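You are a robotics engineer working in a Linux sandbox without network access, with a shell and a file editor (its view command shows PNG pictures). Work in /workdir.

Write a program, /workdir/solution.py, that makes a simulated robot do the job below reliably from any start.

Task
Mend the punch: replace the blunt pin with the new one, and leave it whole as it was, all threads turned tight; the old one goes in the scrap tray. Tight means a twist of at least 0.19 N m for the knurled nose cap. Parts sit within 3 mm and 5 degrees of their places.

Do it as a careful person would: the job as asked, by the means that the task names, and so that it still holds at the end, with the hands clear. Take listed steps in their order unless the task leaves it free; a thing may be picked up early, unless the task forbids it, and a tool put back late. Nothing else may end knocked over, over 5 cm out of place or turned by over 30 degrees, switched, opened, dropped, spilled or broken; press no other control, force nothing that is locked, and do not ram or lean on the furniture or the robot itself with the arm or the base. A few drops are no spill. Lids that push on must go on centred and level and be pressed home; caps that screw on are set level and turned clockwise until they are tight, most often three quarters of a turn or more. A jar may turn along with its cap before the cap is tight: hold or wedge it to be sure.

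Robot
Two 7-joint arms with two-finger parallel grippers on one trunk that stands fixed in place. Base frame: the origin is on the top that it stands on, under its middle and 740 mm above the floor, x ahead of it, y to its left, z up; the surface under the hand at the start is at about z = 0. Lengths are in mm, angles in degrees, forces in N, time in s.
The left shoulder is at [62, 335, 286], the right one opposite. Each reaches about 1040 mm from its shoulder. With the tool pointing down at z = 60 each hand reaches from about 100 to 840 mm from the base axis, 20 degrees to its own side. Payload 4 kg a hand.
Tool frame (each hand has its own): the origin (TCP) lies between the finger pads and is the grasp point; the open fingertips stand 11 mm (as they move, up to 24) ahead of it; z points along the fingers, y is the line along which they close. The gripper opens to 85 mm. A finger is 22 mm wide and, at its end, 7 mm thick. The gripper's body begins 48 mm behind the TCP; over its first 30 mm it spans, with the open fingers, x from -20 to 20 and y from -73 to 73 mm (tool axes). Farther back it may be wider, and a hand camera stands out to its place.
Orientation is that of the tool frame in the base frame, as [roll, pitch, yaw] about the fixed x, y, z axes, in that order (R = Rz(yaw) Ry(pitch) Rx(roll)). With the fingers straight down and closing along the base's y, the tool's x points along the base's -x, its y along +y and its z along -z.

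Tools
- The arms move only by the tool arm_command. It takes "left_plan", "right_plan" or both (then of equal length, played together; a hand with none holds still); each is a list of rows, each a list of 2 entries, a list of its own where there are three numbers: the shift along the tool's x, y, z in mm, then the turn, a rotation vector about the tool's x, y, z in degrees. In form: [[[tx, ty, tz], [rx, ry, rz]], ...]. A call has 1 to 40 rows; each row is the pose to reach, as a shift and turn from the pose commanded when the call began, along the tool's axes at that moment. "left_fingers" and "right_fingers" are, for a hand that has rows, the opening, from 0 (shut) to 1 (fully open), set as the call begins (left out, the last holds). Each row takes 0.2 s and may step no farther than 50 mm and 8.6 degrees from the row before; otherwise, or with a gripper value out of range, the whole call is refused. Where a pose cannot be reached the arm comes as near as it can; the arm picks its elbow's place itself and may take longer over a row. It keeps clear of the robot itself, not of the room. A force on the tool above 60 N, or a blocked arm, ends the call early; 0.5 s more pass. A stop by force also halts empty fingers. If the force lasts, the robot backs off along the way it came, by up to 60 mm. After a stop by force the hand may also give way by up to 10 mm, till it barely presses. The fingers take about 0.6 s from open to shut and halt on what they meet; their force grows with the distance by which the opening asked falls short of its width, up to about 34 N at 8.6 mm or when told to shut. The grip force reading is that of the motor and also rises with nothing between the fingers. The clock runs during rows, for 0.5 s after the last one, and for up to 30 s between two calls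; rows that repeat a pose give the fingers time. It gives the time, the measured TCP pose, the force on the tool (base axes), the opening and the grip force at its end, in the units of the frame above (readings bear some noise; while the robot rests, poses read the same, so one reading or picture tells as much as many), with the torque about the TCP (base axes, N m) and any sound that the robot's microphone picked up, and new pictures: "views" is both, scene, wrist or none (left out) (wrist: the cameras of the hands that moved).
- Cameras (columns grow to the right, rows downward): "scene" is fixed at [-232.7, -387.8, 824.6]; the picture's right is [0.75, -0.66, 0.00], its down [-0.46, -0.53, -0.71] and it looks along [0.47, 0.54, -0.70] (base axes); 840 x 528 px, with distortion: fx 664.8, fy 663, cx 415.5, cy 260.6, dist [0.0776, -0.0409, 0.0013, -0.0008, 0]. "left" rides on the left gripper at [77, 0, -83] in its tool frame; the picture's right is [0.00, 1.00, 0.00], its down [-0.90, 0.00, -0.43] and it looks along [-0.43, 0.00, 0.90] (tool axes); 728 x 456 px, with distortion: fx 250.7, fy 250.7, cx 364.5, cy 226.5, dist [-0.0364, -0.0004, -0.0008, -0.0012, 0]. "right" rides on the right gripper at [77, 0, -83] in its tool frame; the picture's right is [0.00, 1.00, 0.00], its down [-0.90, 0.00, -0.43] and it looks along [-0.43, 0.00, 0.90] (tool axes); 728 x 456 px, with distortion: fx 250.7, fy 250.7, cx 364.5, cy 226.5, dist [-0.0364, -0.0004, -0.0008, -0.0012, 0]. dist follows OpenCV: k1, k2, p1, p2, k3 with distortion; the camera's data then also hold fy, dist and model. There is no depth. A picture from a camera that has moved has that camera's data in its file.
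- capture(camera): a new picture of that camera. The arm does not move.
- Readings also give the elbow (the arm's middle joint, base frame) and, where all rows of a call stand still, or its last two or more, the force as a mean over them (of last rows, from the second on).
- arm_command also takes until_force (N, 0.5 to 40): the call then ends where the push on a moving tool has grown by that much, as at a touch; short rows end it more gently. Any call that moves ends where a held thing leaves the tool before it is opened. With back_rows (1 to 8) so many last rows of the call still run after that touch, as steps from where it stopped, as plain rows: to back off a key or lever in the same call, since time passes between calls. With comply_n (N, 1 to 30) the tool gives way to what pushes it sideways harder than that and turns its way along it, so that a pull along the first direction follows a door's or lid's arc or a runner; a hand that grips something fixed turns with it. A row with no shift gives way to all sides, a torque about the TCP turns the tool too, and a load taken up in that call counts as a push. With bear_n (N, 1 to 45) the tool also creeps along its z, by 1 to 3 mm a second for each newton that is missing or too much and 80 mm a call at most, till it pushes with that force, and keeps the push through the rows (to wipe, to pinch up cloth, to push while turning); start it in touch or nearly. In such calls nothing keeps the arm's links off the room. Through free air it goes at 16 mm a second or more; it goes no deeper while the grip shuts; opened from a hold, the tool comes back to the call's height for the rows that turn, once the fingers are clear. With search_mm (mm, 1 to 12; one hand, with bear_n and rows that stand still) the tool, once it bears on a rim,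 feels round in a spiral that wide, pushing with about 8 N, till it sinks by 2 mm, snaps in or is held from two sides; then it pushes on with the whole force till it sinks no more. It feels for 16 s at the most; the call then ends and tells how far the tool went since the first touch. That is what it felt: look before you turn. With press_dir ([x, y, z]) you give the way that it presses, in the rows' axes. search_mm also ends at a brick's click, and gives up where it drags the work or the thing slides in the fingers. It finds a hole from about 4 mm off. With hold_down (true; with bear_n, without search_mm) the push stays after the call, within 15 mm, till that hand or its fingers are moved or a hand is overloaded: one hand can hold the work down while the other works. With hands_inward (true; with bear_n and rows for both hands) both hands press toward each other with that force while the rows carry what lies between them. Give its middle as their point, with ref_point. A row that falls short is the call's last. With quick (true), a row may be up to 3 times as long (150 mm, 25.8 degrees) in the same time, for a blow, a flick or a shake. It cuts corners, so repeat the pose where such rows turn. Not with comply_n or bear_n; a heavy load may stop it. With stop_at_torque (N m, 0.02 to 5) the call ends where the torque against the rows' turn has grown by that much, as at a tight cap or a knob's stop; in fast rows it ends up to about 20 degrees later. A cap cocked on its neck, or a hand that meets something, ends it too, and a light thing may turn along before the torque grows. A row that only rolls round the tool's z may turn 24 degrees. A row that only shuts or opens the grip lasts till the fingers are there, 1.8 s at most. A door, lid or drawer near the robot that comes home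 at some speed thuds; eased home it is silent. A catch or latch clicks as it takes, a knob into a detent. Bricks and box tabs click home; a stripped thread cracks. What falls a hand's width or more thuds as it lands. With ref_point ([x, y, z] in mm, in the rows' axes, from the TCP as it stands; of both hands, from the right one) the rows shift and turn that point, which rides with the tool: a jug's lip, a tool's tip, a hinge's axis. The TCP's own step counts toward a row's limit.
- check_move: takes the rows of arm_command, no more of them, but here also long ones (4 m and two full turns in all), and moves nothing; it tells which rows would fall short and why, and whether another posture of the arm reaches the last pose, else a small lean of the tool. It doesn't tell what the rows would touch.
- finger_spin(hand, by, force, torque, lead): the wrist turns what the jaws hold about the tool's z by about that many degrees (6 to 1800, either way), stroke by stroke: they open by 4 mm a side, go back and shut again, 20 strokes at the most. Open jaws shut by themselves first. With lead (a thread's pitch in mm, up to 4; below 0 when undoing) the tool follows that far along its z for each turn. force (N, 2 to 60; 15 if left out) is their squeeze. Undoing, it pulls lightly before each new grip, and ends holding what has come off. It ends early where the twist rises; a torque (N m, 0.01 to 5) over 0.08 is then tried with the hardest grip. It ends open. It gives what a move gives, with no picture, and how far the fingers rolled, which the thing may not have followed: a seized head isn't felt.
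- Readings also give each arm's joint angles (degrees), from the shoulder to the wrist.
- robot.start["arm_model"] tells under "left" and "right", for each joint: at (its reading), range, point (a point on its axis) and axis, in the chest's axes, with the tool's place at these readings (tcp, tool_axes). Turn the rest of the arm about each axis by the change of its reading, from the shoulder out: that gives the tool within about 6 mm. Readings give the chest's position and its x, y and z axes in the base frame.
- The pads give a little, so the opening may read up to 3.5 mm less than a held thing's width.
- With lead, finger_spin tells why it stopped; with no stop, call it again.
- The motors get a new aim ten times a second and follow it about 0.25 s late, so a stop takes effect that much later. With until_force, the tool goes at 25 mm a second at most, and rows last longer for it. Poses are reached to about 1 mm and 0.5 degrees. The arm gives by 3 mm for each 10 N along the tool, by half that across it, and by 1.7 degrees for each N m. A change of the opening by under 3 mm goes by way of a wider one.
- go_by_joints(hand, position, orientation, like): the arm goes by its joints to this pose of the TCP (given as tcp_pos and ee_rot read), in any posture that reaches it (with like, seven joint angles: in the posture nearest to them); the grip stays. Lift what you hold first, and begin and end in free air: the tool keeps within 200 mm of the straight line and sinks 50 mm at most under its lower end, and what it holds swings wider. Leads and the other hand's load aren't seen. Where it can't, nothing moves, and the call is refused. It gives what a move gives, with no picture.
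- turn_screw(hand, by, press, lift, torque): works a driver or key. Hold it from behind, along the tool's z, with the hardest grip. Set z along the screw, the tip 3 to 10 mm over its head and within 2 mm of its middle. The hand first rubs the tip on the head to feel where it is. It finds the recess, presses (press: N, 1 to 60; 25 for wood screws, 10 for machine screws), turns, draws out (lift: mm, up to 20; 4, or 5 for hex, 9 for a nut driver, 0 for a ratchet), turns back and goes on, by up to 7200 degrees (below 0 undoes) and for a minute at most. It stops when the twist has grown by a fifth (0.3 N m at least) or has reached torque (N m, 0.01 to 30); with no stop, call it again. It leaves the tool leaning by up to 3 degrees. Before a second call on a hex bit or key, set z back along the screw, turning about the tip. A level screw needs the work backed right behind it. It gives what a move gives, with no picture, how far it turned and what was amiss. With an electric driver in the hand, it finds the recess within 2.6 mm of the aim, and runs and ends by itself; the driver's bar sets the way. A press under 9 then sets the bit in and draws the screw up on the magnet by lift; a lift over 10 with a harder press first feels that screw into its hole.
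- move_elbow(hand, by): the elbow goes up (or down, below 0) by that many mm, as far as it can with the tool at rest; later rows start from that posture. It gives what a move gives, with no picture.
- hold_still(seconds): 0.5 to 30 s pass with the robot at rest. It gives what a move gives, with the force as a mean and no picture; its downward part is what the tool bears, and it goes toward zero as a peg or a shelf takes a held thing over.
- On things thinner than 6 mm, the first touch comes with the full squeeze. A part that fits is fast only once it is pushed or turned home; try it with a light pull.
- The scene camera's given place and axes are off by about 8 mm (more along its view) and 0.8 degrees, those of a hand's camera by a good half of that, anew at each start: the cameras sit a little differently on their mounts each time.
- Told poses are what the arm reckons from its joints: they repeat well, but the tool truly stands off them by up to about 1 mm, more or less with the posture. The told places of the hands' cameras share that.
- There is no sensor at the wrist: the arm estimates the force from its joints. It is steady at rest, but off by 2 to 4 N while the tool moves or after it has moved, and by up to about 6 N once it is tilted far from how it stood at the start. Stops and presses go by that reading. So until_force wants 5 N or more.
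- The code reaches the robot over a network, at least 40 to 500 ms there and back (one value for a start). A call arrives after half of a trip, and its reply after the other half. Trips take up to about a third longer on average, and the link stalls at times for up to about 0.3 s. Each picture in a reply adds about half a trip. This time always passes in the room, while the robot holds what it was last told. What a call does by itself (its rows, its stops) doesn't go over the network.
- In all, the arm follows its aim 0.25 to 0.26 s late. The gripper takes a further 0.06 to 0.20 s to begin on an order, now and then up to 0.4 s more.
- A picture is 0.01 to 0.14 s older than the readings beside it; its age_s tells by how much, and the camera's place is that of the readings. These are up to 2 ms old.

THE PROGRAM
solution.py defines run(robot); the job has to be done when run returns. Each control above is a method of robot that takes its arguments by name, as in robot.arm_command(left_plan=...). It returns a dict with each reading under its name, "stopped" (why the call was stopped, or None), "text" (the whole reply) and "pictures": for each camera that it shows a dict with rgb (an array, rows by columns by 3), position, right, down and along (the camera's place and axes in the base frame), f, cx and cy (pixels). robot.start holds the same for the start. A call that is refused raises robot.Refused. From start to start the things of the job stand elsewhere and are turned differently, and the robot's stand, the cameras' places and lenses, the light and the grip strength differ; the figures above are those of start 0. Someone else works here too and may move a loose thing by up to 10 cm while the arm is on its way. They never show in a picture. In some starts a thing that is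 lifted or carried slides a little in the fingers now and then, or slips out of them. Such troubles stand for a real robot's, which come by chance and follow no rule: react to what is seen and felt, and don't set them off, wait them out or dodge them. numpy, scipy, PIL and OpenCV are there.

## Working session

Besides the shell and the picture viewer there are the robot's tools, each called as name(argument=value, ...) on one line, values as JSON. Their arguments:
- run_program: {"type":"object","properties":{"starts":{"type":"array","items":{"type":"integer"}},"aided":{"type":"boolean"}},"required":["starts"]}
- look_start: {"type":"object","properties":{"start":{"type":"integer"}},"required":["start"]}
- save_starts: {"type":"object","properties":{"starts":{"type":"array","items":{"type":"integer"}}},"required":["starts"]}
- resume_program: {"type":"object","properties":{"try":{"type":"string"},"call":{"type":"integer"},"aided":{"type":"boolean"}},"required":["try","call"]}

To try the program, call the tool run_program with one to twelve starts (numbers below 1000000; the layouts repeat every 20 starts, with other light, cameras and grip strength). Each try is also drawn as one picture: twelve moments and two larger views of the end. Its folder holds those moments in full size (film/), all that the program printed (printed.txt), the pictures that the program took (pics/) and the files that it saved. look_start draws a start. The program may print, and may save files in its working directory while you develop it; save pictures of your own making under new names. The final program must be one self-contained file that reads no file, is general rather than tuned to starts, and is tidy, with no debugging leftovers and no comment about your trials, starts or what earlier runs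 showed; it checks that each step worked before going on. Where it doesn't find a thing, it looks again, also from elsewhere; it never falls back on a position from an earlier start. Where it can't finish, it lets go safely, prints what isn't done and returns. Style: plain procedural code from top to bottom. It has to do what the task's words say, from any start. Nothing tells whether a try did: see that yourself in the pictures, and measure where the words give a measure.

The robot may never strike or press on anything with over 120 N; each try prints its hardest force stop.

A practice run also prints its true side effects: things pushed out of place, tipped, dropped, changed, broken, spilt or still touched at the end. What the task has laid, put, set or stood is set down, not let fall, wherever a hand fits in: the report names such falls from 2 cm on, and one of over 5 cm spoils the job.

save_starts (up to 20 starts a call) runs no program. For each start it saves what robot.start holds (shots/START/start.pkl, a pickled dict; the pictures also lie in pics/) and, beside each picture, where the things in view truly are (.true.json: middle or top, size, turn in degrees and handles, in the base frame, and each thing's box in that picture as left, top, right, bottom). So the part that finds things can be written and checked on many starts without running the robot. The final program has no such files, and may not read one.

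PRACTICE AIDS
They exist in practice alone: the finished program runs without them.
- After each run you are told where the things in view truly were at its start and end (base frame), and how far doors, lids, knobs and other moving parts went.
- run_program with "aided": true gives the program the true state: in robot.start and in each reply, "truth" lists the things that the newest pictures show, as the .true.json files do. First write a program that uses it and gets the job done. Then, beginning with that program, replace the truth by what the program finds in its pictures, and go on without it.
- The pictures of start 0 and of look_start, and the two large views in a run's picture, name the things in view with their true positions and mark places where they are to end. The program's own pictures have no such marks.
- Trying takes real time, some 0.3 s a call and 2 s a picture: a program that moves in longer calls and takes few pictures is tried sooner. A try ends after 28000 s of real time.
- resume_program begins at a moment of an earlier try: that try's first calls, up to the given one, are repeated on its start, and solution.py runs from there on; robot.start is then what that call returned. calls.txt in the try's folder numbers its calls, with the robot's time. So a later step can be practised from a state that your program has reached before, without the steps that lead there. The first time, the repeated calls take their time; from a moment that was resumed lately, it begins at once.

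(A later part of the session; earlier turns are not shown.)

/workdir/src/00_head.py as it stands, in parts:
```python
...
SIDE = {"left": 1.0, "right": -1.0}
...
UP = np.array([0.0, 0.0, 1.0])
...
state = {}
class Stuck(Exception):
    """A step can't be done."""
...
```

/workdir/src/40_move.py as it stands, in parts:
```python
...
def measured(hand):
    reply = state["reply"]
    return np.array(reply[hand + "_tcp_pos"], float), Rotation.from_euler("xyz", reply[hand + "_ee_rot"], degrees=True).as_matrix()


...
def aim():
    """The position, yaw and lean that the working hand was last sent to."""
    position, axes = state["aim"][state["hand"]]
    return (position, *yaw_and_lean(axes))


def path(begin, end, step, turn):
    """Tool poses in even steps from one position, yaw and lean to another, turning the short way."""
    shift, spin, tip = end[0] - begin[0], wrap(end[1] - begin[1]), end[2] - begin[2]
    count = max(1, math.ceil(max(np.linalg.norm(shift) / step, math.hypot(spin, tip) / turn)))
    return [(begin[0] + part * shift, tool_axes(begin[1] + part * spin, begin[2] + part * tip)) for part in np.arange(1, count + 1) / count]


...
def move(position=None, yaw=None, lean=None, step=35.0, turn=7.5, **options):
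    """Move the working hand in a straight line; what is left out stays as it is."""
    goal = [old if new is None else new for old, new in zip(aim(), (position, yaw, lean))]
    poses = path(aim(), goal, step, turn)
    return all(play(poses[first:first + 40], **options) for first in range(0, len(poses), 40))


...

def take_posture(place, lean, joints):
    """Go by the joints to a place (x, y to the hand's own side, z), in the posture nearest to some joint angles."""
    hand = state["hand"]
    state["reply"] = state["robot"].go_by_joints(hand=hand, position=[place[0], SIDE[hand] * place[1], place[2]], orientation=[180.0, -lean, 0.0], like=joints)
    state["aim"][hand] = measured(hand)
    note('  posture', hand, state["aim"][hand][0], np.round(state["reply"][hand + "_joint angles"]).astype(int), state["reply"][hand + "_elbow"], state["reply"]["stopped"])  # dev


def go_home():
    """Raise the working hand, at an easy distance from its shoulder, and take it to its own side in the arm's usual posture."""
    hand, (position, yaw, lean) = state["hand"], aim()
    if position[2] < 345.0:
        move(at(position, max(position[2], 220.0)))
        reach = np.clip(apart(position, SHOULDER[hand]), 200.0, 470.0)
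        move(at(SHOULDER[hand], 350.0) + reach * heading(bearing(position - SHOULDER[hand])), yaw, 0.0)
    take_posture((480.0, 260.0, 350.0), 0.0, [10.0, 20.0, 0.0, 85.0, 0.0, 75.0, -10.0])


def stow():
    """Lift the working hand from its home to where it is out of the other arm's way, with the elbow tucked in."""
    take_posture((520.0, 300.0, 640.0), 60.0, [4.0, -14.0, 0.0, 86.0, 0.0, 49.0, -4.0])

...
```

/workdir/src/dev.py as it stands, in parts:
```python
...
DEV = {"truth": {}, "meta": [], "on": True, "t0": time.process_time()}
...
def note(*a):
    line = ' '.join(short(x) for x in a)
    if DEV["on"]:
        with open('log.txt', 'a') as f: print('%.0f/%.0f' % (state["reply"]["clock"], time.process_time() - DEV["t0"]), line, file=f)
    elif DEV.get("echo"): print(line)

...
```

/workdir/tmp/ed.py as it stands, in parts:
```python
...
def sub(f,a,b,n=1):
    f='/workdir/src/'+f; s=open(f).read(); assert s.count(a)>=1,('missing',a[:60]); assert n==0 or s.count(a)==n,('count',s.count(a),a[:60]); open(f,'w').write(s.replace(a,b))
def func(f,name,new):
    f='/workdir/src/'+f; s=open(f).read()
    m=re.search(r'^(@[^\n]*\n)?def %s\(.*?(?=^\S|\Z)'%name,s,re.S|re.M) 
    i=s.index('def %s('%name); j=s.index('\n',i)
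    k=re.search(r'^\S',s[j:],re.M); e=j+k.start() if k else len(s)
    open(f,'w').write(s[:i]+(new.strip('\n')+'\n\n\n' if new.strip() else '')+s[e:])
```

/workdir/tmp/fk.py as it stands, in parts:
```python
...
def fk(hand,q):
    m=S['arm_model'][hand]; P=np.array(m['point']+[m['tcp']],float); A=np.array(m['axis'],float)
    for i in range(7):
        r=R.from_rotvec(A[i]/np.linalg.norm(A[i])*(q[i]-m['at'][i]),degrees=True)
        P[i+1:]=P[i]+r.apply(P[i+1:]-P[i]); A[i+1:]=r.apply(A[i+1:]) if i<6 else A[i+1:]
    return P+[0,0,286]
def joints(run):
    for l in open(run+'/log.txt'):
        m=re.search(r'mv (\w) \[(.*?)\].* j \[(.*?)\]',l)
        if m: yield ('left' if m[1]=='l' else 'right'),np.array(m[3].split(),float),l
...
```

run_program(starts=[412,413,414,415,416,417,418,419,423,424,429,431], aided=true)

```text
start 412: the program ran to its end; ended at 582 s after 337 calls; force stops 0; side effects: none; picture: runs/038_start412/film.png
truly, at the start (base frame, mm): new pin middle [82.0, -20.0, 40.0], turned 161.0 degrees; knurled nose cap middle [203.0, 30.0, 94.0], turned -90.0 degrees; blunt pin middle [203.0, 30.0, 97.0], turned -90.0 degrees; scrap tray top [228.0, -210.0, 4.0], turned -90.0 degrees; marking punch leaflet middle [534.0, -21.0, 133.0], turned -92.0 degrees; scrap tray middle [228.0, -210.0, 14.0], turned -90.0 degrees
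truly, at the end (base frame, mm): new pin middle [203.0, 30.0, 97.0], turned 162.0 degrees; knurled nose cap middle [203.0, 30.0, 100.0], turned -150.0 degrees; blunt pin middle [221.0, -207.0, 13.0], turned 179.0 degrees; scrap tray top [228.0, -210.0, 4.0], turned -90.0 degrees; scrap tray middle [228.0, -210.0, 14.0], turned -90.0 degrees; marking punch leaflet middle [534.0, -21.0, 133.0], turned -92.0 degrees
The punch is mended and the old pin is in the scrap tray.

start 413: the program ran to its end; ended at 712 s after 459 calls; force stops 0; side effects: none; picture: runs/038_start413/film.png
truly, at the start (base frame, mm): new pin middle [215.0, 133.0, 40.0], turned 166.0 degrees; knurled nose cap middle [203.0, 30.0, 94.0], turned -90.0 degrees; blunt pin middle [203.0, 30.0, 97.0], turned -90.0 degrees; scrap tray top [228.0, -210.0, 4.0], turned -90.0 degrees; marking punch leaflet middle [506.0, -81.0, 133.0], turned -84.0 degrees; scrap tray middle [228.0, -210.0, 14.0], turned -90.0 degrees
truly, at the end (base frame, mm): new pin middle [203.0, 30.0, 97.0], turned -15.0 degrees; bronze guide bush middle [203.0, 31.0, 110.0], turned 2.0 degrees; knurled nose cap middle [203.0, 30.0, 100.0], turned -100.0 degrees; blunt pin middle [212.0, -203.0, 13.0], turned -6.0 degrees; scrap tray top [228.0, -210.0, 4.0], turned -90.0 degrees; scrap tray middle [228.0, -210.0, 14.0], turned -90.0 degrees; marking punch leaflet middle [506.0, -81.0, 133.0], turned -84.0 degrees
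The punch is mended and the old pin is in the scrap tray.

start 414: the program ran to its end; ended at 656 s after 412 calls; force stops 0; side effects: none; picture: runs/038_start414/film.png
truly, at the start (base frame, mm): new pin middle [115.0, 26.0, 40.0], turned -36.0 degrees; knurled nose cap middle [203.0, 30.0, 94.0], turned -90.0 degrees; blunt pin middle [203.0, 30.0, 97.0], turned -90.0 degrees; scrap tray top [228.0, -210.0, 4.0], turned -90.0 degrees; marking punch leaflet middle [576.0, 49.0, 133.0], turned -79.0 degrees; scrap tray middle [228.0, -210.0, 14.0], turned -90.0 degrees
truly, at the end (base frame, mm): new pin middle [203.0, 30.0, 97.0], turned -37.0 degrees; green die spring middle [203.0, 30.0, 91.0], turned -126.0 degrees; bronze guide bush middle [203.0, 30.0, 110.0], turned -87.0 degrees; knurled nose cap middle [203.0, 30.0, 100.0], turned -88.0 degrees; blunt pin middle [228.0, -208.0, 13.0], turned -6.0 degrees; scrap tray top [228.0, -210.0, 4.0], turned -90.0 degrees; scrap tray middle [228.0, -210.0, 14.0], turned -90.0 degrees; marking punch leaflet middle [576.0, 49.0, 133.0], turned -79.0 degrees
The punch is mended and the old pin is in the scrap tray.

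start 415: the program ran to its end; ended at 584 s after 318 calls; force stops 0; side effects: none; picture: runs/038_start415/film.png
truly, at the start (base frame, mm): new pin middle [208.0, 136.0, 40.0], turned -63.0 degrees; knurled nose cap middle [253.0, -20.0, 94.0], turned -90.0 degrees; blunt pin middle [253.0, -20.0, 97.0], turned -90.0 degrees; scrap tray top [278.0, -260.0, 4.0], turned -90.0 degrees; marking punch leaflet middle [581.0, 3.0, 133.0], turned -93.0 degrees; scrap tray middle [278.0, -260.0, 14.0], turned -90.0 degrees
truly, at the end (base frame, mm): new pin middle [253.0, -20.0, 97.0], turned -54.0 degrees; knurled nose cap middle [253.0, -20.0, 100.0], turned 60.0 degrees; blunt pin middle [276.0, -255.0, 13.0], turned -3.0 degrees; scrap tray top [278.0, -260.0, 4.0], turned -90.0 degrees; scrap tray middle [278.0, -260.0, 14.0], turned -90.0 degrees; marking punch leaflet middle [581.0, 3.0, 133.0], turned -93.0 degrees
The punch is mended and the old pin is in the scrap tray.

start 416: the program ran to its end; ended at 537 s after 322 calls; force stops 0; side effects: none; picture: runs/038_start416/film.png
truly, at the start (base frame, mm): new pin middle [269.0, 168.0, 40.0], turned -120.0 degrees; knurled nose cap middle [203.0, 80.0, 94.0], turned -90.0 degrees; blunt pin middle [203.0, 80.0, 97.0], turned -90.0 degrees; scrap tray top [228.0, -160.0, 4.0], turned -90.0 degrees; marking punch leaflet middle [467.0, -39.0, 133.0], turned -99.0 degrees; scrap tray middle [228.0, -160.0, 14.0], turned -90.0 degrees
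truly, at the end (base frame, mm): new pin middle [203.0, 80.0, 97.0], turned -114.0 degrees; knurled nose cap middle [203.0, 80.0, 100.0], turned 88.0 degrees; blunt pin middle [221.0, -156.0, 13.0], turned 56.0 degrees; scrap tray top [228.0, -160.0, 4.0], turned -90.0 degrees; marking punch leaflet middle [467.0, -39.0, 133.0], turned -99.0 degrees; scrap tray middle [228.0, -160.0, 14.0], turned -90.0 degrees
The punch is mended and the old pin is in the scrap tray.

start 417: the program ran to its end; ended at 579 s after 338 calls; force stops 0; side effects: none; picture: runs/038_start417/film.png
truly, at the start (base frame, mm): new pin middle [237.0, -1.0, 40.0], turned -128.0 degrees; knurled nose cap middle [253.0, -70.0, 94.0], turned -90.0 degrees; blunt pin middle [253.0, -70.0, 97.0], turned -90.0 degrees; scrap tray top [278.0, -310.0, 4.0], turned -90.0 degrees; marking punch leaflet middle [568.0, -26.0, 133.0], turned -75.0 degrees; scrap tray middle [278.0, -310.0, 14.0], turned -90.0 degrees
truly, at the end (base frame, mm): new pin middle [253.0, -70.0, 97.0], turned -111.0 degrees; knurled nose cap middle [253.0, -70.0, 100.0], turned 25.0 degrees; blunt pin middle [280.0, -307.0, 13.0], turned 2.0 degrees; scrap tray top [278.0, -311.0, 4.0], turned -90.0 degrees; scrap tray middle [278.0, -311.0, 14.0], turned -90.0 degrees; marking punch leaflet middle [568.0, -26.0, 133.0], turned -75.0 degrees
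The punch is mended and the old pin is in the scrap tray.

start 418: the program ran to its end; ended at 633 s after 382 calls; force stops 0; side effects: none; picture: runs/038_start418/film.png
truly, at the start (base frame, mm): new pin middle [244.0, 145.0, 40.0], turned 154.0 degrees; knurled nose cap middle [203.0, 30.0, 94.0], turned -90.0 degrees; blunt pin middle [203.0, 30.0, 97.0], turned -90.0 degrees; scrap tray top [228.0, -210.0, 4.0], turned -90.0 degrees; marking punch leaflet middle [490.0, 60.0, 133.0], turned -101.0 degrees; scrap tray middle [228.0, -210.0, 14.0], turned -90.0 degrees
truly, at the end (base frame, mm): new pin middle [203.0, 30.0, 97.0], turned -12.0 degrees; knurled nose cap middle [203.0, 30.0, 100.0], turned 60.0 degrees; blunt pin middle [218.0, -204.0, 13.0], turned 1.0 degrees; scrap tray top [228.0, -210.0, 4.0], turned -90.0 degrees; marking punch leaflet middle [490.0, 60.0, 133.0], turned -101.0 degrees; scrap tray middle [228.0, -210.0, 14.0], turned -90.0 degrees
The punch is mended and the old pin is in the scrap tray.

start 419: the program ran to its end; ended at 689 s after 374 calls; force stops 0; side effects: none; picture: runs/038_start419/film.png
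truly, at the start (base frame, mm): new pin middle [222.0, 234.0, 9.0], turned -129.0 degrees; knurled nose cap middle [203.0, -70.0, 94.0], turned -90.0 degrees; blunt pin middle [203.0, -70.0, 97.0], turned -90.0 degrees; scrap tray top [228.0, -310.0, 4.0], turned -90.0 degrees; marking punch leaflet middle [551.0, -209.0, 133.0], turned -81.0 degrees; scrap tray middle [228.0, -310.0, 14.0], turned -90.0 degrees
truly, at the end (base frame, mm): new pin middle [203.0, -70.0, 97.0], turned -102.0 degrees; knurled nose cap middle [203.0, -70.0, 100.0], turned 122.0 degrees; blunt pin middle [223.0, -311.0, 13.0], turned 7.0 degrees; scrap tray top [228.0, -310.0, 4.0], turned -90.0 degrees; scrap tray middle [228.0, -310.0, 14.0], turned -90.0 degrees; marking punch leaflet middle [551.0, -209.0, 133.0], turned -81.0 degrees
The punch is mended and the old pin is in the scrap tray.

start 423: the program ran to its end; ended at 584 s after 365 calls; force stops 0; side effects: none; picture: runs/038_start423/film.png
truly, at the start (base frame, mm): new pin middle [265.0, -2.0, 40.0], turned 70.0 degrees; knurled nose cap middle [253.0, -70.0, 94.0], turned -90.0 degrees; blunt pin middle [253.0, -70.0, 97.0], turned -90.0 degrees; scrap tray top [278.0, -310.0, 4.0], turned -90.0 degrees; marking punch leaflet middle [558.0, -35.0, 133.0], turned -97.0 degrees; scrap tray middle [278.0, -310.0, 14.0], turned -90.0 degrees
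truly, at the end (base frame, mm): new pin middle [253.0, -70.0, 97.0], turned 70.0 degrees; green die spring middle [254.0, -70.0, 91.0], turned -90.0 degrees; bronze guide bush middle [253.0, -70.0, 110.0], turned -156.0 degrees; knurled nose cap middle [253.0, -70.0, 100.0], turned 6.0 degrees; blunt pin middle [280.0, -308.0, 13.0], turned -155.0 degrees; scrap tray top [278.0, -310.0, 4.0], turned -90.0 degrees; scrap tray middle [278.0, -310.0, 14.0], turned -90.0 degrees; marking punch leaflet middle [558.0, -35.0, 133.0], turned -97.0 degrees
The punch is mended and the old pin is in the scrap tray.

start 424: the program ran to its end; ended at 653 s after 348 calls; force stops 0; side effects: none; picture: runs/038_start424/film.png
truly, at the start (base frame, mm): new pin middle [150.0, 95.0, 40.0], turned 11.0 degrees; knurled nose cap middle [203.0, 130.0, 94.0], turned -90.0 degrees; blunt pin middle [203.0, 130.0, 97.0], turned -90.0 degrees; scrap tray top [228.0, -110.0, 4.0], turned -90.0 degrees; marking punch leaflet middle [581.0, 144.0, 133.0], turned -94.0 degrees; scrap tray middle [228.0, -110.0, 14.0], turned -90.0 degrees
truly, at the end (base frame, mm): new pin middle [203.0, 130.0, 97.0], turned 10.0 degrees; knurled nose cap middle [203.0, 130.0, 100.0], turned 90.0 degrees; blunt pin middle [224.0, -112.0, 13.0], turned 177.0 degrees; scrap tray top [228.0, -110.0, 4.0], turned -90.0 degrees; scrap tray middle [228.0, -110.0, 14.0], turned -90.0 degrees; marking punch leaflet middle [581.0, 144.0, 133.0], turned -94.0 degrees
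The punch is mended and the old pin is in the scrap tray.

start 429: the program ran to its end; ended at 575 s after 285 calls; force stops 0; side effects: none; picture: runs/038_start429/film.png
truly, at the start (base frame, mm): new pin middle [145.0, 19.0, 40.0], turned 177.0 degrees; knurled nose cap middle [253.0, -20.0, 94.0], turned -90.0 degrees; blunt pin middle [253.0, -20.0, 97.0], turned -90.0 degrees; scrap tray top [278.0, -260.0, 4.0], turned -90.0 degrees; marking punch leaflet middle [528.0, -105.0, 133.0], turned -106.0 degrees; scrap tray middle [278.0, -260.0, 14.0], turned -90.0 degrees
truly, at the end (base frame, mm): new pin middle [253.0, -20.0, 97.0], turned -179.0 degrees; knurled nose cap middle [253.0, -20.0, 100.0], turned 61.0 degrees; blunt pin middle [290.0, -254.0, 13.0], turned 179.0 degrees; scrap tray top [278.0, -260.0, 4.0], turned -90.0 degrees; marking punch leaflet middle [528.0, -105.0, 133.0], turned -106.0 degrees; scrap tray middle [278.0, -260.0, 14.0], turned -90.0 degrees
The punch is mended and the old pin is in the scrap tray.

start 431: the program ran to its end; ended at 8 s after 7 calls; force stops 0; side effects: none; picture: runs/038_start431/film.png
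truly, at the start (base frame, mm): new pin middle [482.0, -3.0, 40.0], turned -97.0 degrees; knurled nose cap middle [470.0, -97.0, 94.0], turned 0.0 degrees; blunt pin middle [470.0, -97.0, 97.0], turned 0.0 degrees; scrap tray top [710.0, -72.0, 4.0], turned 0.0 degrees; marking punch leaflet middle [452.0, 187.0, 133.0], turned -8.0 degrees
truly, at the end (base frame, mm): new pin middle [482.0, -3.0, 40.0], turned -97.0 degrees; knurled nose cap middle [470.0, -97.0, 94.0], turned 0.0 degrees; blunt pin middle [470.0, -97.0, 97.0], turned 0.0 degrees; scrap tray top [710.0, -72.0, 4.0], turned 0.0 degrees; marking punch leaflet middle [452.0, 187.0, 133.0], turned -8.0 degrees
Stopped: it found no way there; nothing moved. Not done: find the punch, the tray and the new pin; take the cap off; take the bush off; take the spring off; scrap the old pin; fit the new pin; fit the spring; fit the bush; fit the cap.
```

```bash
cd /workdir && cat runs/038_start431/log.txt | cut -c1-220; cat runs/038_start431/calls.txt; for r in 037_start411 034_start351 034_start371 032_start231 032_start251; do echo $r; head -12 runs/$r/log.txt | cut -c1-200; done; ls runs | grep "^032"
```

```text
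0/0 ===== find the punch, the tray and the new pin
1/0   mv l [367.5 80.0 322.8] [180 0] e [0.00 0.00 0.00] F [-1.30 -0.10 1.10] Tz 0.04 g 85.1 j [25 13 -18 89 4 78 137] {'left_fingers': 1.0} 
2/0   mv l [367.5 80.0 350.0] [180 0] e [-0.30 -0.10 0.90] F [-3.0 -1.30 -1.20] Tz 0.09 g 85.1 j [24 12 -18 85 4 83 137]  
4/0   mv r [433.7 -328.1 289.5] [-180 0] e [0.00 -0.10 -0.10] F [-1.00 1.10 0.20] Tz -0.03 g 85.1 j [-53 41 -94 97 41 88 135] {'right_fingers': 1.0} 
5/0   mv r [433.7 -328.1 350.0] [-180 0] e [0.00 -0.10 0.10] F [-0.50 0.80 -0.80] Tz 0.00 g 85.1 j [-53 38 -97 88 38 96 139]  
5/0 STUCK it found no way there; nothing moved
7/0   mv r [433.7 -328.1 350.1] [-180 0] e [0.10 -0.15 -0.25] F [-0.10 1.90 -0.20] Tz 0.04 g 60.1 j [-53 38 -97 88 38 96 139] {'right_fingers': 0.7058823529411765} 
8/0   mv r [433.7 -328.1 350.1] [-180 0] e [0.10 -0.15 -0.25] F [-0.20 2.10 -0.10] Tz 0.03 g 60.1 j [-53 38 -97 88 38 96 139]  
1 1.3 s arm_command
2 2.2 s arm_command
3 3.5 s arm_command
4 4.7 s arm_command
5 6.7 s arm_command
6 7.6 s arm_command
037_start411
0/0 ===== find the punch, the tray and the new pin
2/0   mv l [363.7 95.6 376.4] [-180 0] e [0.00 0.10 0.00] F [-0.10 -0.10 -0.50] Tz -0.09 g 85.3 j [25 10 -15 83 3 87 140] {'left_fingers': 1.0} 
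2/0   mv l [363.7 95.6 376.4] [-180 0] e [0.00 0.10 0.00] F [0.10 -0.40 -0.60] Tz -0.04 g 85.3 j [25 10 -15 83 3 87 140]  
4/0   mv r [397.8 -230.9 361.1] [-180 0] e [-0.10 0.00 0.00] F [0.00 -0.10 0.20] Tz 0.02 g 85.3 j [-41 18 -77 89 18 86 144] {'right_fingers': 1.0} 
5/0   mv r [397.8 -230.9 361.1] [-180 0] e [0.00 0.00 0.00] F [0.20 0.00 0.40] Tz 0.01 g 85.3 j [-41 18 -77 89 18 86 144]  
14/0   posture right [480.0 -260.0 349.9] [8 16 -2 80 0 84 -10] (173.9 -320.0 691.1) None
22/0   posture left [480.3 259.8 350.3] [9 16 0 80 0 84 -9] (173.2 316.9 690.9) None
23/0   mv l [480.0 260.0 350.0] [0 0] e [0.00 0.70 -1.10] F [0.30 -3.6 0.80] Tz 0.00 g 85.3 j [9 16 0 80 0 84 -9]  
23/0   pic 0
26/0   mv l [480.0 20.0 350.0] [0 25] e [-0.30 1.40 1.20] F [-0.50 0.10 -1.30] Tz 0.03 g 85.3 j [41 16 -7 85 23 63 -56]  
26/0   pic 1
29/0   mv l [420.0 20.0 350.0] [0 0] e [0.20 -1.10 -0.40] F [-1.00 -0.70 -0.70] Tz 0.01 g 85.3 j [34 23 -10 70 4 88 -44]  
034_start351
0/0 ===== find the punch, the tray and the new pin
1/0   mv l [445.1 115.6 274.0] [-180 0] e [0.00 0.00 0.00] F [0.10 0.00 -0.50] Tz 0.00 g 85.3 j [8 23 -30 88 12 73 140] {'left_fingers': 1.0} 
2/0   mv l [445.1 115.6 350.0] [180 0] e [0.10 0.50 0.40] F [-2.00 -1.00 0.60] Tz -0.12 g 85.3 j [8 20 -31 77 10 86 142]  
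4/0   mv r [484.9 -245.6 293.4] [-180 0] e [0.00 0.00 0.00] F [0.00 0.80 -0.20] Tz 0.08 g 85.3 j [-30 33 -69 86 31 82 140] {'right_fingers': 1.0} 
5/0   mv r [484.9 -245.6 350.0] [-180 0] e [0.30 -0.10 0.60] F [-0.90 -0.50 0.20] Tz 0.17 g 85.3 j [-29 31 -70 77 29 91 143]  
13/0   posture right [480.1 -260.0 349.7] [8 16 -2 80 0 84 -10] (173.1 -319.0 690.9) None
22/0   posture left [479.9 259.8 349.4] [11 16 2 80 0 84 -9] (171.9 314.0 690.8) None
22/0   mv l [480.0 260.0 350.0] [0 0] e [0.00 0.10 0.70] F [-2.50 -1.70 1.20] Tz -0.03 g 85.3 j [11 16 2 80 0 84 -9]  
22/0   pic 0
25/0   mv l [480.0 20.0 350.0] [0 25] e [0.20 -0.60 0.60] F [-1.30 0.50 0.90] Tz 0.01 g 85.3 j [43 16 -6 85 22 63 -55]  
25/0   pic 1
27/0   mv l [420.0 20.0 350.0] [0 0] e [-0.20 0.30 0.70] F [0.60 -0.90 2.60] Tz -0.04 g 85.3 j [35 23 -9 70 3 87 -43]  
034_start371
0/0 ===== find the punch, the tray and the new pin
1/0   mv l [437.2 143.2 304.8] [-180 0] e [0.00 0.10 0.10] F [0.00 -0.20 0.20] Tz 0.04 g 85.2 j [3 19 -32 87 10 77 144] {'left_fingers': 1.0} 
2/0   mv l [437.2 143.2 350.0] [180 0] e [-0.10 0.20 0.60] F [-2.50 0.80 -1.00] Tz -0.35 g 85.2 j [3 18 -33 80 10 85 145]  
3/0   mv r [409.7 -210.2 361.4] [180 0] e [0.00 0.00 0.00] F [-0.60 0.30 0.60] Tz 0.02 g 85.2 j [-34 20 -74 87 20 87 140] {'right_fingers': 1.0} 
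4/0   mv r [409.7 -210.2 361.4] [180 0] e [0.00 0.00 0.00] F [-0.80 0.40 0.60] Tz 0.01 g 85.2 j [-34 20 -74 87 20 87 140]  
12/0   posture right [480.2 -259.9 350.5] [8 16 -2 80 1 84 -10] (173.0 -320.1 691.1) None
21/0   posture left [479.9 259.6 349.9] [11 16 2 80 0 84 -9] (173.1 313.9 690.9) None
22/0   mv l [480.0 260.0 350.0] [0 0] e [0.50 0.80 0.00] F [-0.50 -0.20 0.10] Tz 0.06 g 85.2 j [10 16 2 80 0 84 -9]  
22/0   pic 0
24/0   mv l [480.0 20.0 350.0] [0 25] e [-0.30 -0.10 0.10] F [0.40 -0.90 -0.70] Tz 0.24 g 85.2 j [43 16 -6 84 22 64 -56]  
24/0   pic 1
26/0   mv l [420.0 20.0 350.0] [0 0] e [-0.30 -0.50 0.00] F [-0.30 0.90 -0.20] Tz 0.14 g 85.2 j [35 23 -9 70 3 87 -44]  
032_start231
032_start251
032_start280
032_start281
032_start282
032_start283
032_start284
032_start285
032_start286
032_start287
032_start288
032_start291
032_start311
032_start331head: cannot open 'runs/032_start231/log.txt' for reading: No such file or directory
head: cannot open 'runs/032_start251/log.txt' for reading: No such file or directory
```

View /workdir/runs/038_start431/film.png

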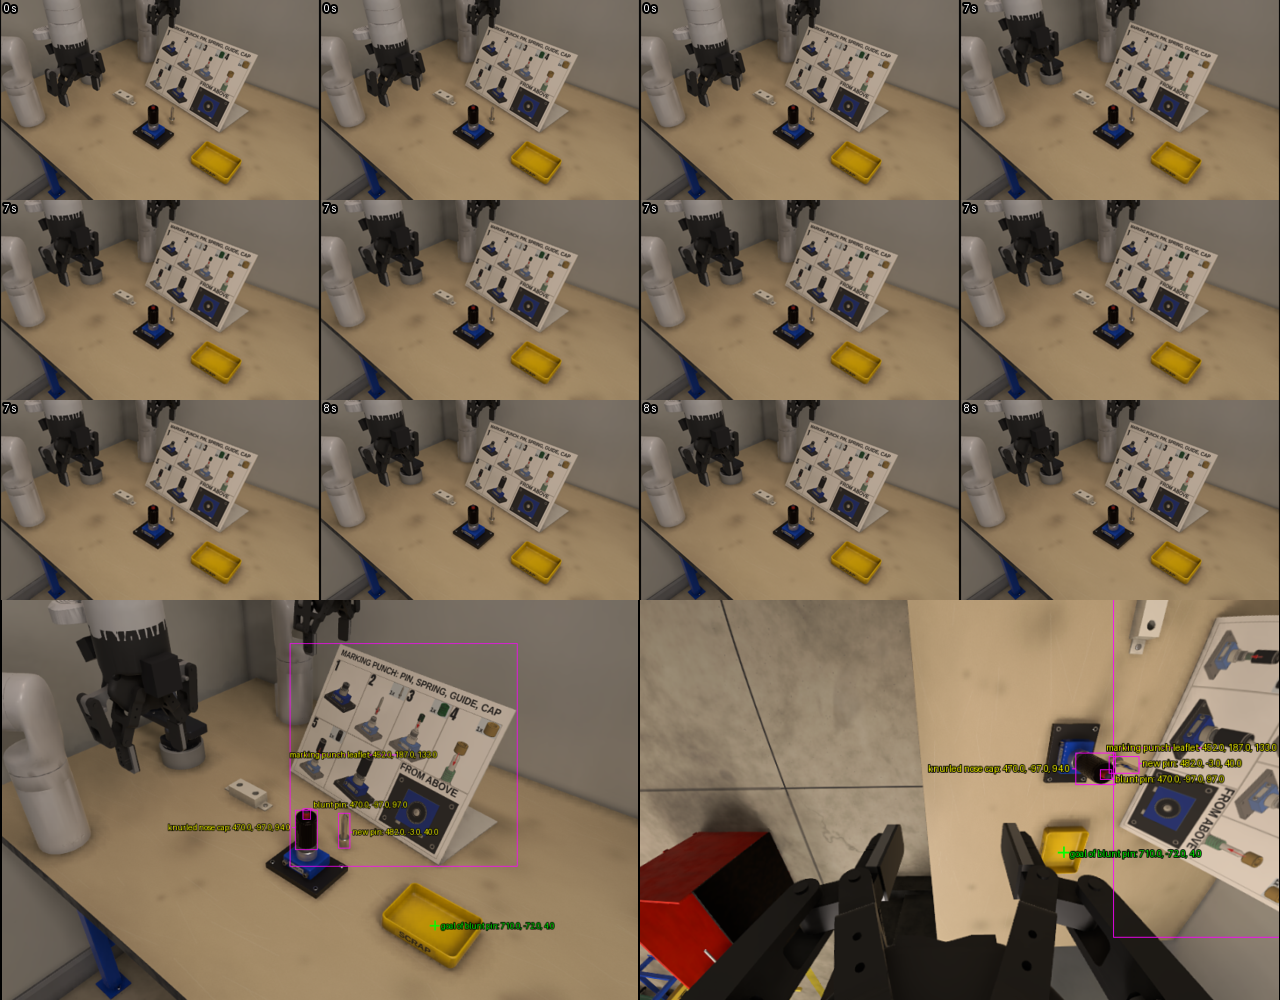

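```bash
cd /workdir && cat tmp/fk.py | head -60; ls shots | tr '\n' ' '; grep -h -m4 "mv [lr] " runs/03[2478]*/log.txt | grep "fingers': 1.0" | sed 's/ e \[.*j \[/ j [/' | awk '{print}' | sort -k3,3 | cut -c1-100 | head -100 | tail -50
```

```text
import pickle,numpy as np,re,glob
from scipy.spatial.transform import Rotation as R
S=pickle.load(open('/workdir/shots/11/start.pkl','rb'))
def fk(hand,q):
    m=S['arm_model'][hand]; P=np.array(m['point']+[m['tcp']],float); A=np.array(m['axis'],float)
    for i in range(7):
        r=R.from_rotvec(A[i]/np.linalg.norm(A[i])*(q[i]-m['at'][i]),degrees=True)
        P[i+1:]=P[i]+r.apply(P[i+1:]-P[i]); A[i+1:]=r.apply(A[i+1:]) if i<6 else A[i+1:]
    return P+[0,0,286]
def joints(run):
    for l in open(run+'/log.txt'):
        m=re.search(r'mv (\w) \[(.*?)\].* j \[(.*?)\]',l)
        if m: yield ('left' if m[1]=='l' else 'right'),np.array(m[3].split(),float),l
if __name__=='__main__':
    np.set_printoptions(precision=0,suppress=True)
    print(fk('left',[34,-11,25,79,11,68,-7]))
    for run in sorted(glob.glob('/workdir/runs/0[23]*')):
        n=int(run.split('start')[1])
        if not glob.glob(run+'/log.txt'): continue
        E={'left':[],'right':[]}
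        for h,q,l in joints(run): E[h].append(fk(h,q)[3])
        if n%20==11 or run.split('/')[-1][:3] in('030','031'): print(run.split('/')[-1],n%20,*[(h,np.min(e,0),np.max(e,0)) for h,e in E.items() if e])
0 1 10 11 12 13 14 15 16 17 18 19 2 3 4 5 6 7 8 9 1/0   mv l [543.4 -1.70 319.9] [-180 0] j [30 41 -11 45 7 94 142] {'left_fingers': 1.0} 
2/0   mv l [363.7 95.6 376.4] [-180 0] j [25 10 -15 83 3 87 140] {'left_fingers': 1.0} 
3/0   mv r [336.8 -313.4 363.6] [180 0] j [93 -23 62 102 20 89 147] {'right_fingers': 1.0} 
3/0   mv r [359.3 -287.0 348.2] [-180 0] j [113 -32 68 102 29 92 132] {'right_fingers': 1.0} 
3/0   mv r [364.2 -280.6 325.4] [-180 0] j [116 -32 71 104 30 87 131] {'right_fingers': 1.0} 
3/0   mv r [364.5 -460.5 360.4] [-180 0] j [-3 2 22 95 -1 84 -155] {'right_fingers': 1.0} 
3/0   mv r [376.1 -8.9 343.0] [-180 0] j [46 19 1 76 0 84 135] {'right_fingers': 1.0} 
3/0   mv r [381.9 -257.1 348.8] [180 0] j [122 -30 76 98 29 90 132] {'right_fingers': 1.0} 
3/0   mv r [409.7 -210.2 361.4] [180 0] j [-34 20 -74 87 20 87 140] {'right_fingers': 1.0} 
3/0   mv r [413.1 -405.3 306.5] [-180 0] j [51 25 90 100 -25 81 -137] {'right_fingers': 1.0} 
3/0   mv r [427.7 -642.7 296.6] [-180 0] j [-27 25 21 78 -9 79 -132] {'right_fingers': 1.0} 
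3/0   mv r [431.5 -454.9 373.8] [-180 0] j [29 16 64 84 -14 89 -145] {'right_fingers': 1.0} 
3/0   mv r [433.1 -153.6 358.0] [-180 0] j [-2 18 -39 80 11 86 144] {'right_fingers': 1.0} 
3/0   mv r [447.3 -106.7 321.2] [180 0] j [14 21 -23 80 8 81 143] {'right_fingers': 1.0} 
3/0   mv r [485.2 -245.0 319.1] [180 0] j [-28 30 -66 82 27 85 143] {'right_fingers': 1.0} 
3/0   mv r [497.3 -574.4 273.8] [180 0] j [-8 30 35 77 -17 78 -137] {'right_fingers': 1.0} 
3/0   mv r [502.8 -205.6 296.6] [-180 0] j [-17 31 -55 80 25 82 142] {'right_fingers': 1.0} 
4/0   mv r [341.7 -308.0 359.6] [180 0] j [111 -37 60 102 32 98 127] {'right_fingers': 1.0} 
4/0   mv r [349.3 -140.1 378.9] [-180 0] j [8 6 -28 88 3 87 144] {'right_fingers': 1.0} 
4/0   mv r [365.6 -90.9 350.2] [180 0] j [23 11 -19 86 4 83 138] {'right_fingers': 1.0} 
4/0   mv r [367.4 -80.3 332.0] [-180 0] j [26 13 -16 88 4 80 137] {'right_fingers': 1.0} 
4/0   mv r [372.9 -48.8 321.1] [-180 0] j [34 16 -11 85 3 79 135] {'right_fingers': 1.0} 
4/0   mv r [373.4 -45.9 346.6] [-180 0] j [35 16 -9 81 2 84 136] {'right_fingers': 1.0} 
4/0   mv r [373.7 43.2 289.5] [-180 0] j [50 25 1 77 0 78 130] {'right_fingers': 1.0} 
4/0   mv r [373.8 -266.5 342.9] [-180 0] j [120 -31 73 100 30 90 131] {'right_fingers': 1.0} 
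4/0   mv r [374.6 33.2 250.1] [-180 0] j [48 26 -2 83 1 71 130] {'right_fingers': 1.0} 
4/0   mv r [375.0 -25.8 331.6] [-180 0] j [41 18 -5 81 1 82 135] {'right_fingers': 1.0} 
4/0   mv r [375.0 36.9 274.4] [180 0] j [49 25 0 80 0 75 131] {'right_fingers': 1.0} 
4/0   mv r [375.4 30.6 332.3] [-180 0] j [50 23 2 72 -1 84 132] {'right_fingers': 1.0} 
4/0   mv r [375.7 20.3 362.4] [-180 0] j [49 22 1 69 0 89 133] {'right_fingers': 1.0} 
4/0   mv r [375.8 -5.8 316.0] [-180 0] j [45 20 -1 80 0 80 134] {'right_fingers': 1.0} 
4/0   mv r [375.8 10.7 309.4] [-180 0] j [46 22 -1 79 0 79 133] {'right_fingers': 1.0} 
4/0   mv r [384.1 -495.6 368.7] [-180 0] j [1 7 33 89 -4 86 -148] {'right_fingers': 1.0} (head pan, 
4/0   mv r [397.8 -230.9 361.1] [-180 0] j [-41 18 -77 89 18 86 144] {'right_fingers': 1.0} 
4/0   mv r [407.3 -435.0 337.5] [-180 0] j [47 22 90 95 -22 86 -135] {'right_fingers': 1.0} 
4/0   mv r [421.3 -184.9 323.2] [-180 0] j [-20 19 -57 90 16 80 142] {'right_fingers': 1.0} 
4/0   mv r [426.4 -171.4 303.7] [-180 0] j [-10 18 -45 91 13 76 143] {'right_fingers': 1.0} 
4/0   mv r [433.7 -328.1 289.5] [-180 0] j [-53 41 -94 97 41 88 135] {'right_fingers': 1.0} 
4/0   mv r [441.8 -403.8 360.2] [-180 0] j [35 15 61 86 -13 86 -154] {'right_fingers': 1.0} 
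4/0   mv r [449.5 -97.8 308.9] [-180 0] j [10 23 -31 80 12 80 138] {'right_fingers': 1.0} 
4/0   mv r [458.4 -292.2 337.1] [-180 0] j [-43 32 -82 85 32 90 142] {'right_fingers': 1.0} 
4/0   mv r [459.4 -292.1 352.4] [180 0] j [-42 30 -79 83 30 91 145] {'right_fingers': 1.0} 
4/0   mv r [461.5 -286.4 275.6] [180 0] j [-42 40 -85 93 40 84 133] {'right_fingers': 1.0} 
4/0   mv r [466.5 -475.6 295.7] [-180 0] j [16 22 53 89 -18 78 -142] {'right_fingers': 1.0} 
4/0   mv r [470.3 -492.6 325.7] [-180 0] j [12 22 50 82 -17 83 -142] {'right_fingers': 1.0} 
4/0   mv r [478.4 -492.4 360.5] [180 0] j [12 23 53 75 -18 90 -142] {'right_fingers': 1.0} 
4/0   mv r [484.3 -529.7 279.6] [-180 0] j [1 26 41 83 -17 77 -139] {'right_fingers': 1.0} 
4/0   mv r [484.9 -245.6 293.4] [-180 0] j [-30 33 -69 86 31 82 140] {'right_fingers': 1.0} 
4/0   mv r [492.0 -231.4 312.1] [180 0] j [-24 30 -60 82 25 83 144] {'right_fingers': 1.0} 
5/0   mv r [400.9 -367.6 353.9] [180 0] j [109 -36 74 95 34 95 145] {'right_fingers': 1.0} 
```

```bash
cd /workdir && cat > tmp/t38.py <<'EOF'
exec(open('/workdir/tmp/fk.py').read().split("if __name__")[0])
np.set_printoptions(precision=0,suppress=True)
out=[]
for run in sorted(glob.glob('/workdir/runs/03[2478]*')):
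    if not glob.glob(run+'/log.txt'): continue
    L=list(joints(run))[:4]
    for h in ('left','right'):
        q=[x[1] for x in L if x[0]==h][-1]; g=np.array([9,16,0,80,0,84,-9.])
        P=np.array([fk(h,q+t*(g-q)) for t in np.linspace(0,1,21)])
        T=P[:,-1]; u=(T[-1]-T[0]); 
        dev=max(np.linalg.norm(p-T[0]-np.clip((p-T[0])@u/(u@u),0,1)*u) for p in T)
        out.append((T[:,2].min()-min(T[0,2],T[-1,2]),dev,run.split('/')[-1],h,q,P[0,3]))
for o in sorted(out,key=lambda o:o[0])[:10]: print('%.0f %.0f'%o[:2],*o[2:])
print()
for o in sorted(out,key=lambda o:-o[1])[:8]: print('%.0f %.0f'%o[:2],*o[2:])
EOF
python tmp/t38.py; grep -n "def go_home" -A22 src_v3/40_move.py; grep -n "def survey" -A22 src_v3/50_look.py
```

```text
-50 55 038_start431 right [-53.  38. -97.  88.  38.  96. 139.] [ 203. -540.  622.]
-41 46 032_start331 right [-42.  36. -88.  83.  36.  95. 138.] [ 232. -501.  630.]
-34 37 038_start429 right [-43.  32. -82.  83.  31.  92. 143.] [ 212. -486.  646.]
-32 43 037_start406 left [-50.  33. -91.  84.  34.  96. 143.] [195. 509. 642.]
-30 33 034_start299 right [  53.   23.   93.   93.  -22.   88. -139.] [ 172. -201.  671.]
-30 33 032_start282 right [-42.  30. -79.  83.  30.  91. 145.] [ 205. -475.  654.]
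-28 30 038_start413 left [-36.  30. -75.  81.  29.  91. 144.] [220. 459. 653.]
-26 29 037_start401 right [  47.   21.   90.   93.  -22.   88. -136.] [ 176. -223.  677.]
-25 27 034_start351 right [-29.  31. -70.  77.  29.  91. 143.] [ 240. -441.  650.]
-20 23 032_start291 right [-28.  29. -66.  77.  26.  90. 145.] [ 231. -431.  657.]

0 137 038_start416 left [121. -33.  90.  87.  33.  92. 150.] [185. 516. 642.]
0 118 034_start303 right [109. -36.  74.  95.  34.  95. 145.] [ 148. -556.  630.]
0 94 034_start339 right [122. -30.  76.  98.  29.  90. 132.] [ 177. -498.  654.]
0 93 038_start419 right [111. -37.  60. 102.  32.  98. 127.] [ 157. -559.  625.]
0 90 032_start311 right [119. -31.  72.  99.  29.  91. 131.] [ 171. -510.  650.]
0 89 037_start409 right [113. -32.  68. 101.  29.  92. 132.] [ 154. -527.  646.]
0 86 032_start283 right [115. -31.  69. 100.  29.  91. 132.] [ 158. -518.  650.]
0 59 034_start319 right [ 93. -23.  62. 102.  20.  89. 147.] [  77. -489.  676.]
164:def go_home():
165-    """Raise the working hand, at an easy distance from its shoulder, and take it to its own side in the arm's usual posture."""
166-    hand, (position, yaw, lean) = state["hand"], aim()
167-    if position[2] < 345.0:
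168-        move(at(position, max(position[2], 220.0)))
169-        reach = np.clip(apart(position, SHOULDER[hand]), 200.0, 470.0)
170-        move(at(SHOULDER[hand], 350.0) + reach * heading(bearing(position - SHOULDER[hand])), yaw, 0.0)
171-    state["reply"] = state["robot"].go_by_joints(hand=hand, position=[480.0, SIDE[hand] * 260.0, 350.0], orientation=[180.0, 0.0, 0.0],
172-                                                 like=[10.0, 20.0, 0.0, 85.0, 0.0, 75.0, -10.0])
173-    state["aim"][hand] = measured(hand)
174-
175-
176-def stow():
177-    """Lift the working hand from its home to where it is out of the other arm's way."""
178-    side = SIDE[state["hand"]]
179-    glide(np.array([450.0, side * 335.0, 450.0]), 0.0, 0.0)
180-    glide(np.array([520.0, side * 335.0, 640.0]), 0.0, 60.0)
181-
182-
183-def use_hand(hand):
184-    """Make a hand the working one, with the other stowed and its own camera calibrated."""
185-    if hand != state["hand"]:
186-        go_home()
62:def survey():
63-    """Look over the table with both hands, and find the punch and the tray."""
64-    for hand in HANDS:
65-        state["hand"] = hand
66-        set_fingers(85.0)
67-        glide(at(aim()[0], max(aim()[0][2], 350.0)))
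68-    for hand in HANDS if measured("left")[0][1] + measured("right")[0][1] > 0 else HANDS[::-1]:
69-        state["hand"] = hand
70-        go_home()
71-    for places in (((480, 260, 0), (480, 20, 25), (420, 20, 0), (240, 20, 0), (280, 260, 0)), ((560, 260, 25), (560, 60, 0), (330, 60, 15), (330, 330, -10))):
72-        for hand in HANDS:
73-            state["hand"] = hand
74-            pictures = sweep(places)
75-            state["hue"].setdefault(hand, table_hue(pictures))
76-            state["pictures"] += pictures
77-            glide(np.array([450.0, SIDE[hand] * 300.0, 350.0]), 0.0, 0.0)
78-        views = [read_view(picture) for picture in state["pictures"]]
79-        punch, state["tray"] = find_punch(views), find_tray(views, MAP_CENTRE, MAP_HALF)
80-        if punch is not None and state["tray"]:
81-            state["punch"] = punch, state["tray"][1]
82-            return views
83-    raise Stuck("the punch or the scrap tray isn't in sight")
84-
```

```bash
cd /workdir && cat > tmp/e7.py <<'EOF'
import sys; sys.path.insert(0,'/workdir/tmp')
from ed import *
func('40_move.py','take_posture','''
def take_posture(place, lean, joints):
    """Go by the joints to a place (x, y to the hand's own side, z), in the posture nearest to some joint angles.

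    Where the arm finds no way, it tries again from nearer and higher, with the elbow raised.
    """
    hand, robot = state["hand"], state["robot"]
    goal = np.array(place) * [1.0, SIDE[hand], 1.0]
    for _ in range(4):
        try:
            state["reply"] = robot.go_by_joints(hand=hand, position=goal.tolist(), orientation=[180.0, -lean, 0.0], like=joints)
        except robot.Refused:
            note('REFUSED posture', hand, np.round(state["reply"][hand + "_joint angles"]).astype(int))  # dev
            state["reply"] = robot.move_elbow(hand=hand, by=100.0)
            move((aim()[0] + goal) / 2.0 + 60.0 * UP)
        else:
            state["aim"][hand] = measured(hand)
            note('  posture', hand, state["aim"][hand][0], np.round(state["reply"][hand + "_joint angles"]).astype(int), state["reply"][hand + "_elbow"], state["reply"]["stopped"])  # dev
            return
    raise Stuck("the arm finds no way to its usual posture")
''')
sub('50_look.py','''        state["hand"] = hand
        go_home()
''','''        state["hand"] = hand
        go_home()
    if DEV.get("only home"): raise Stuck("HOME OK")  # dev
''')
EOF
python tmp/e7.py; python build.py; echo '{"only home":true}' > tmp/dev.json
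```

```text
1676 lines
```

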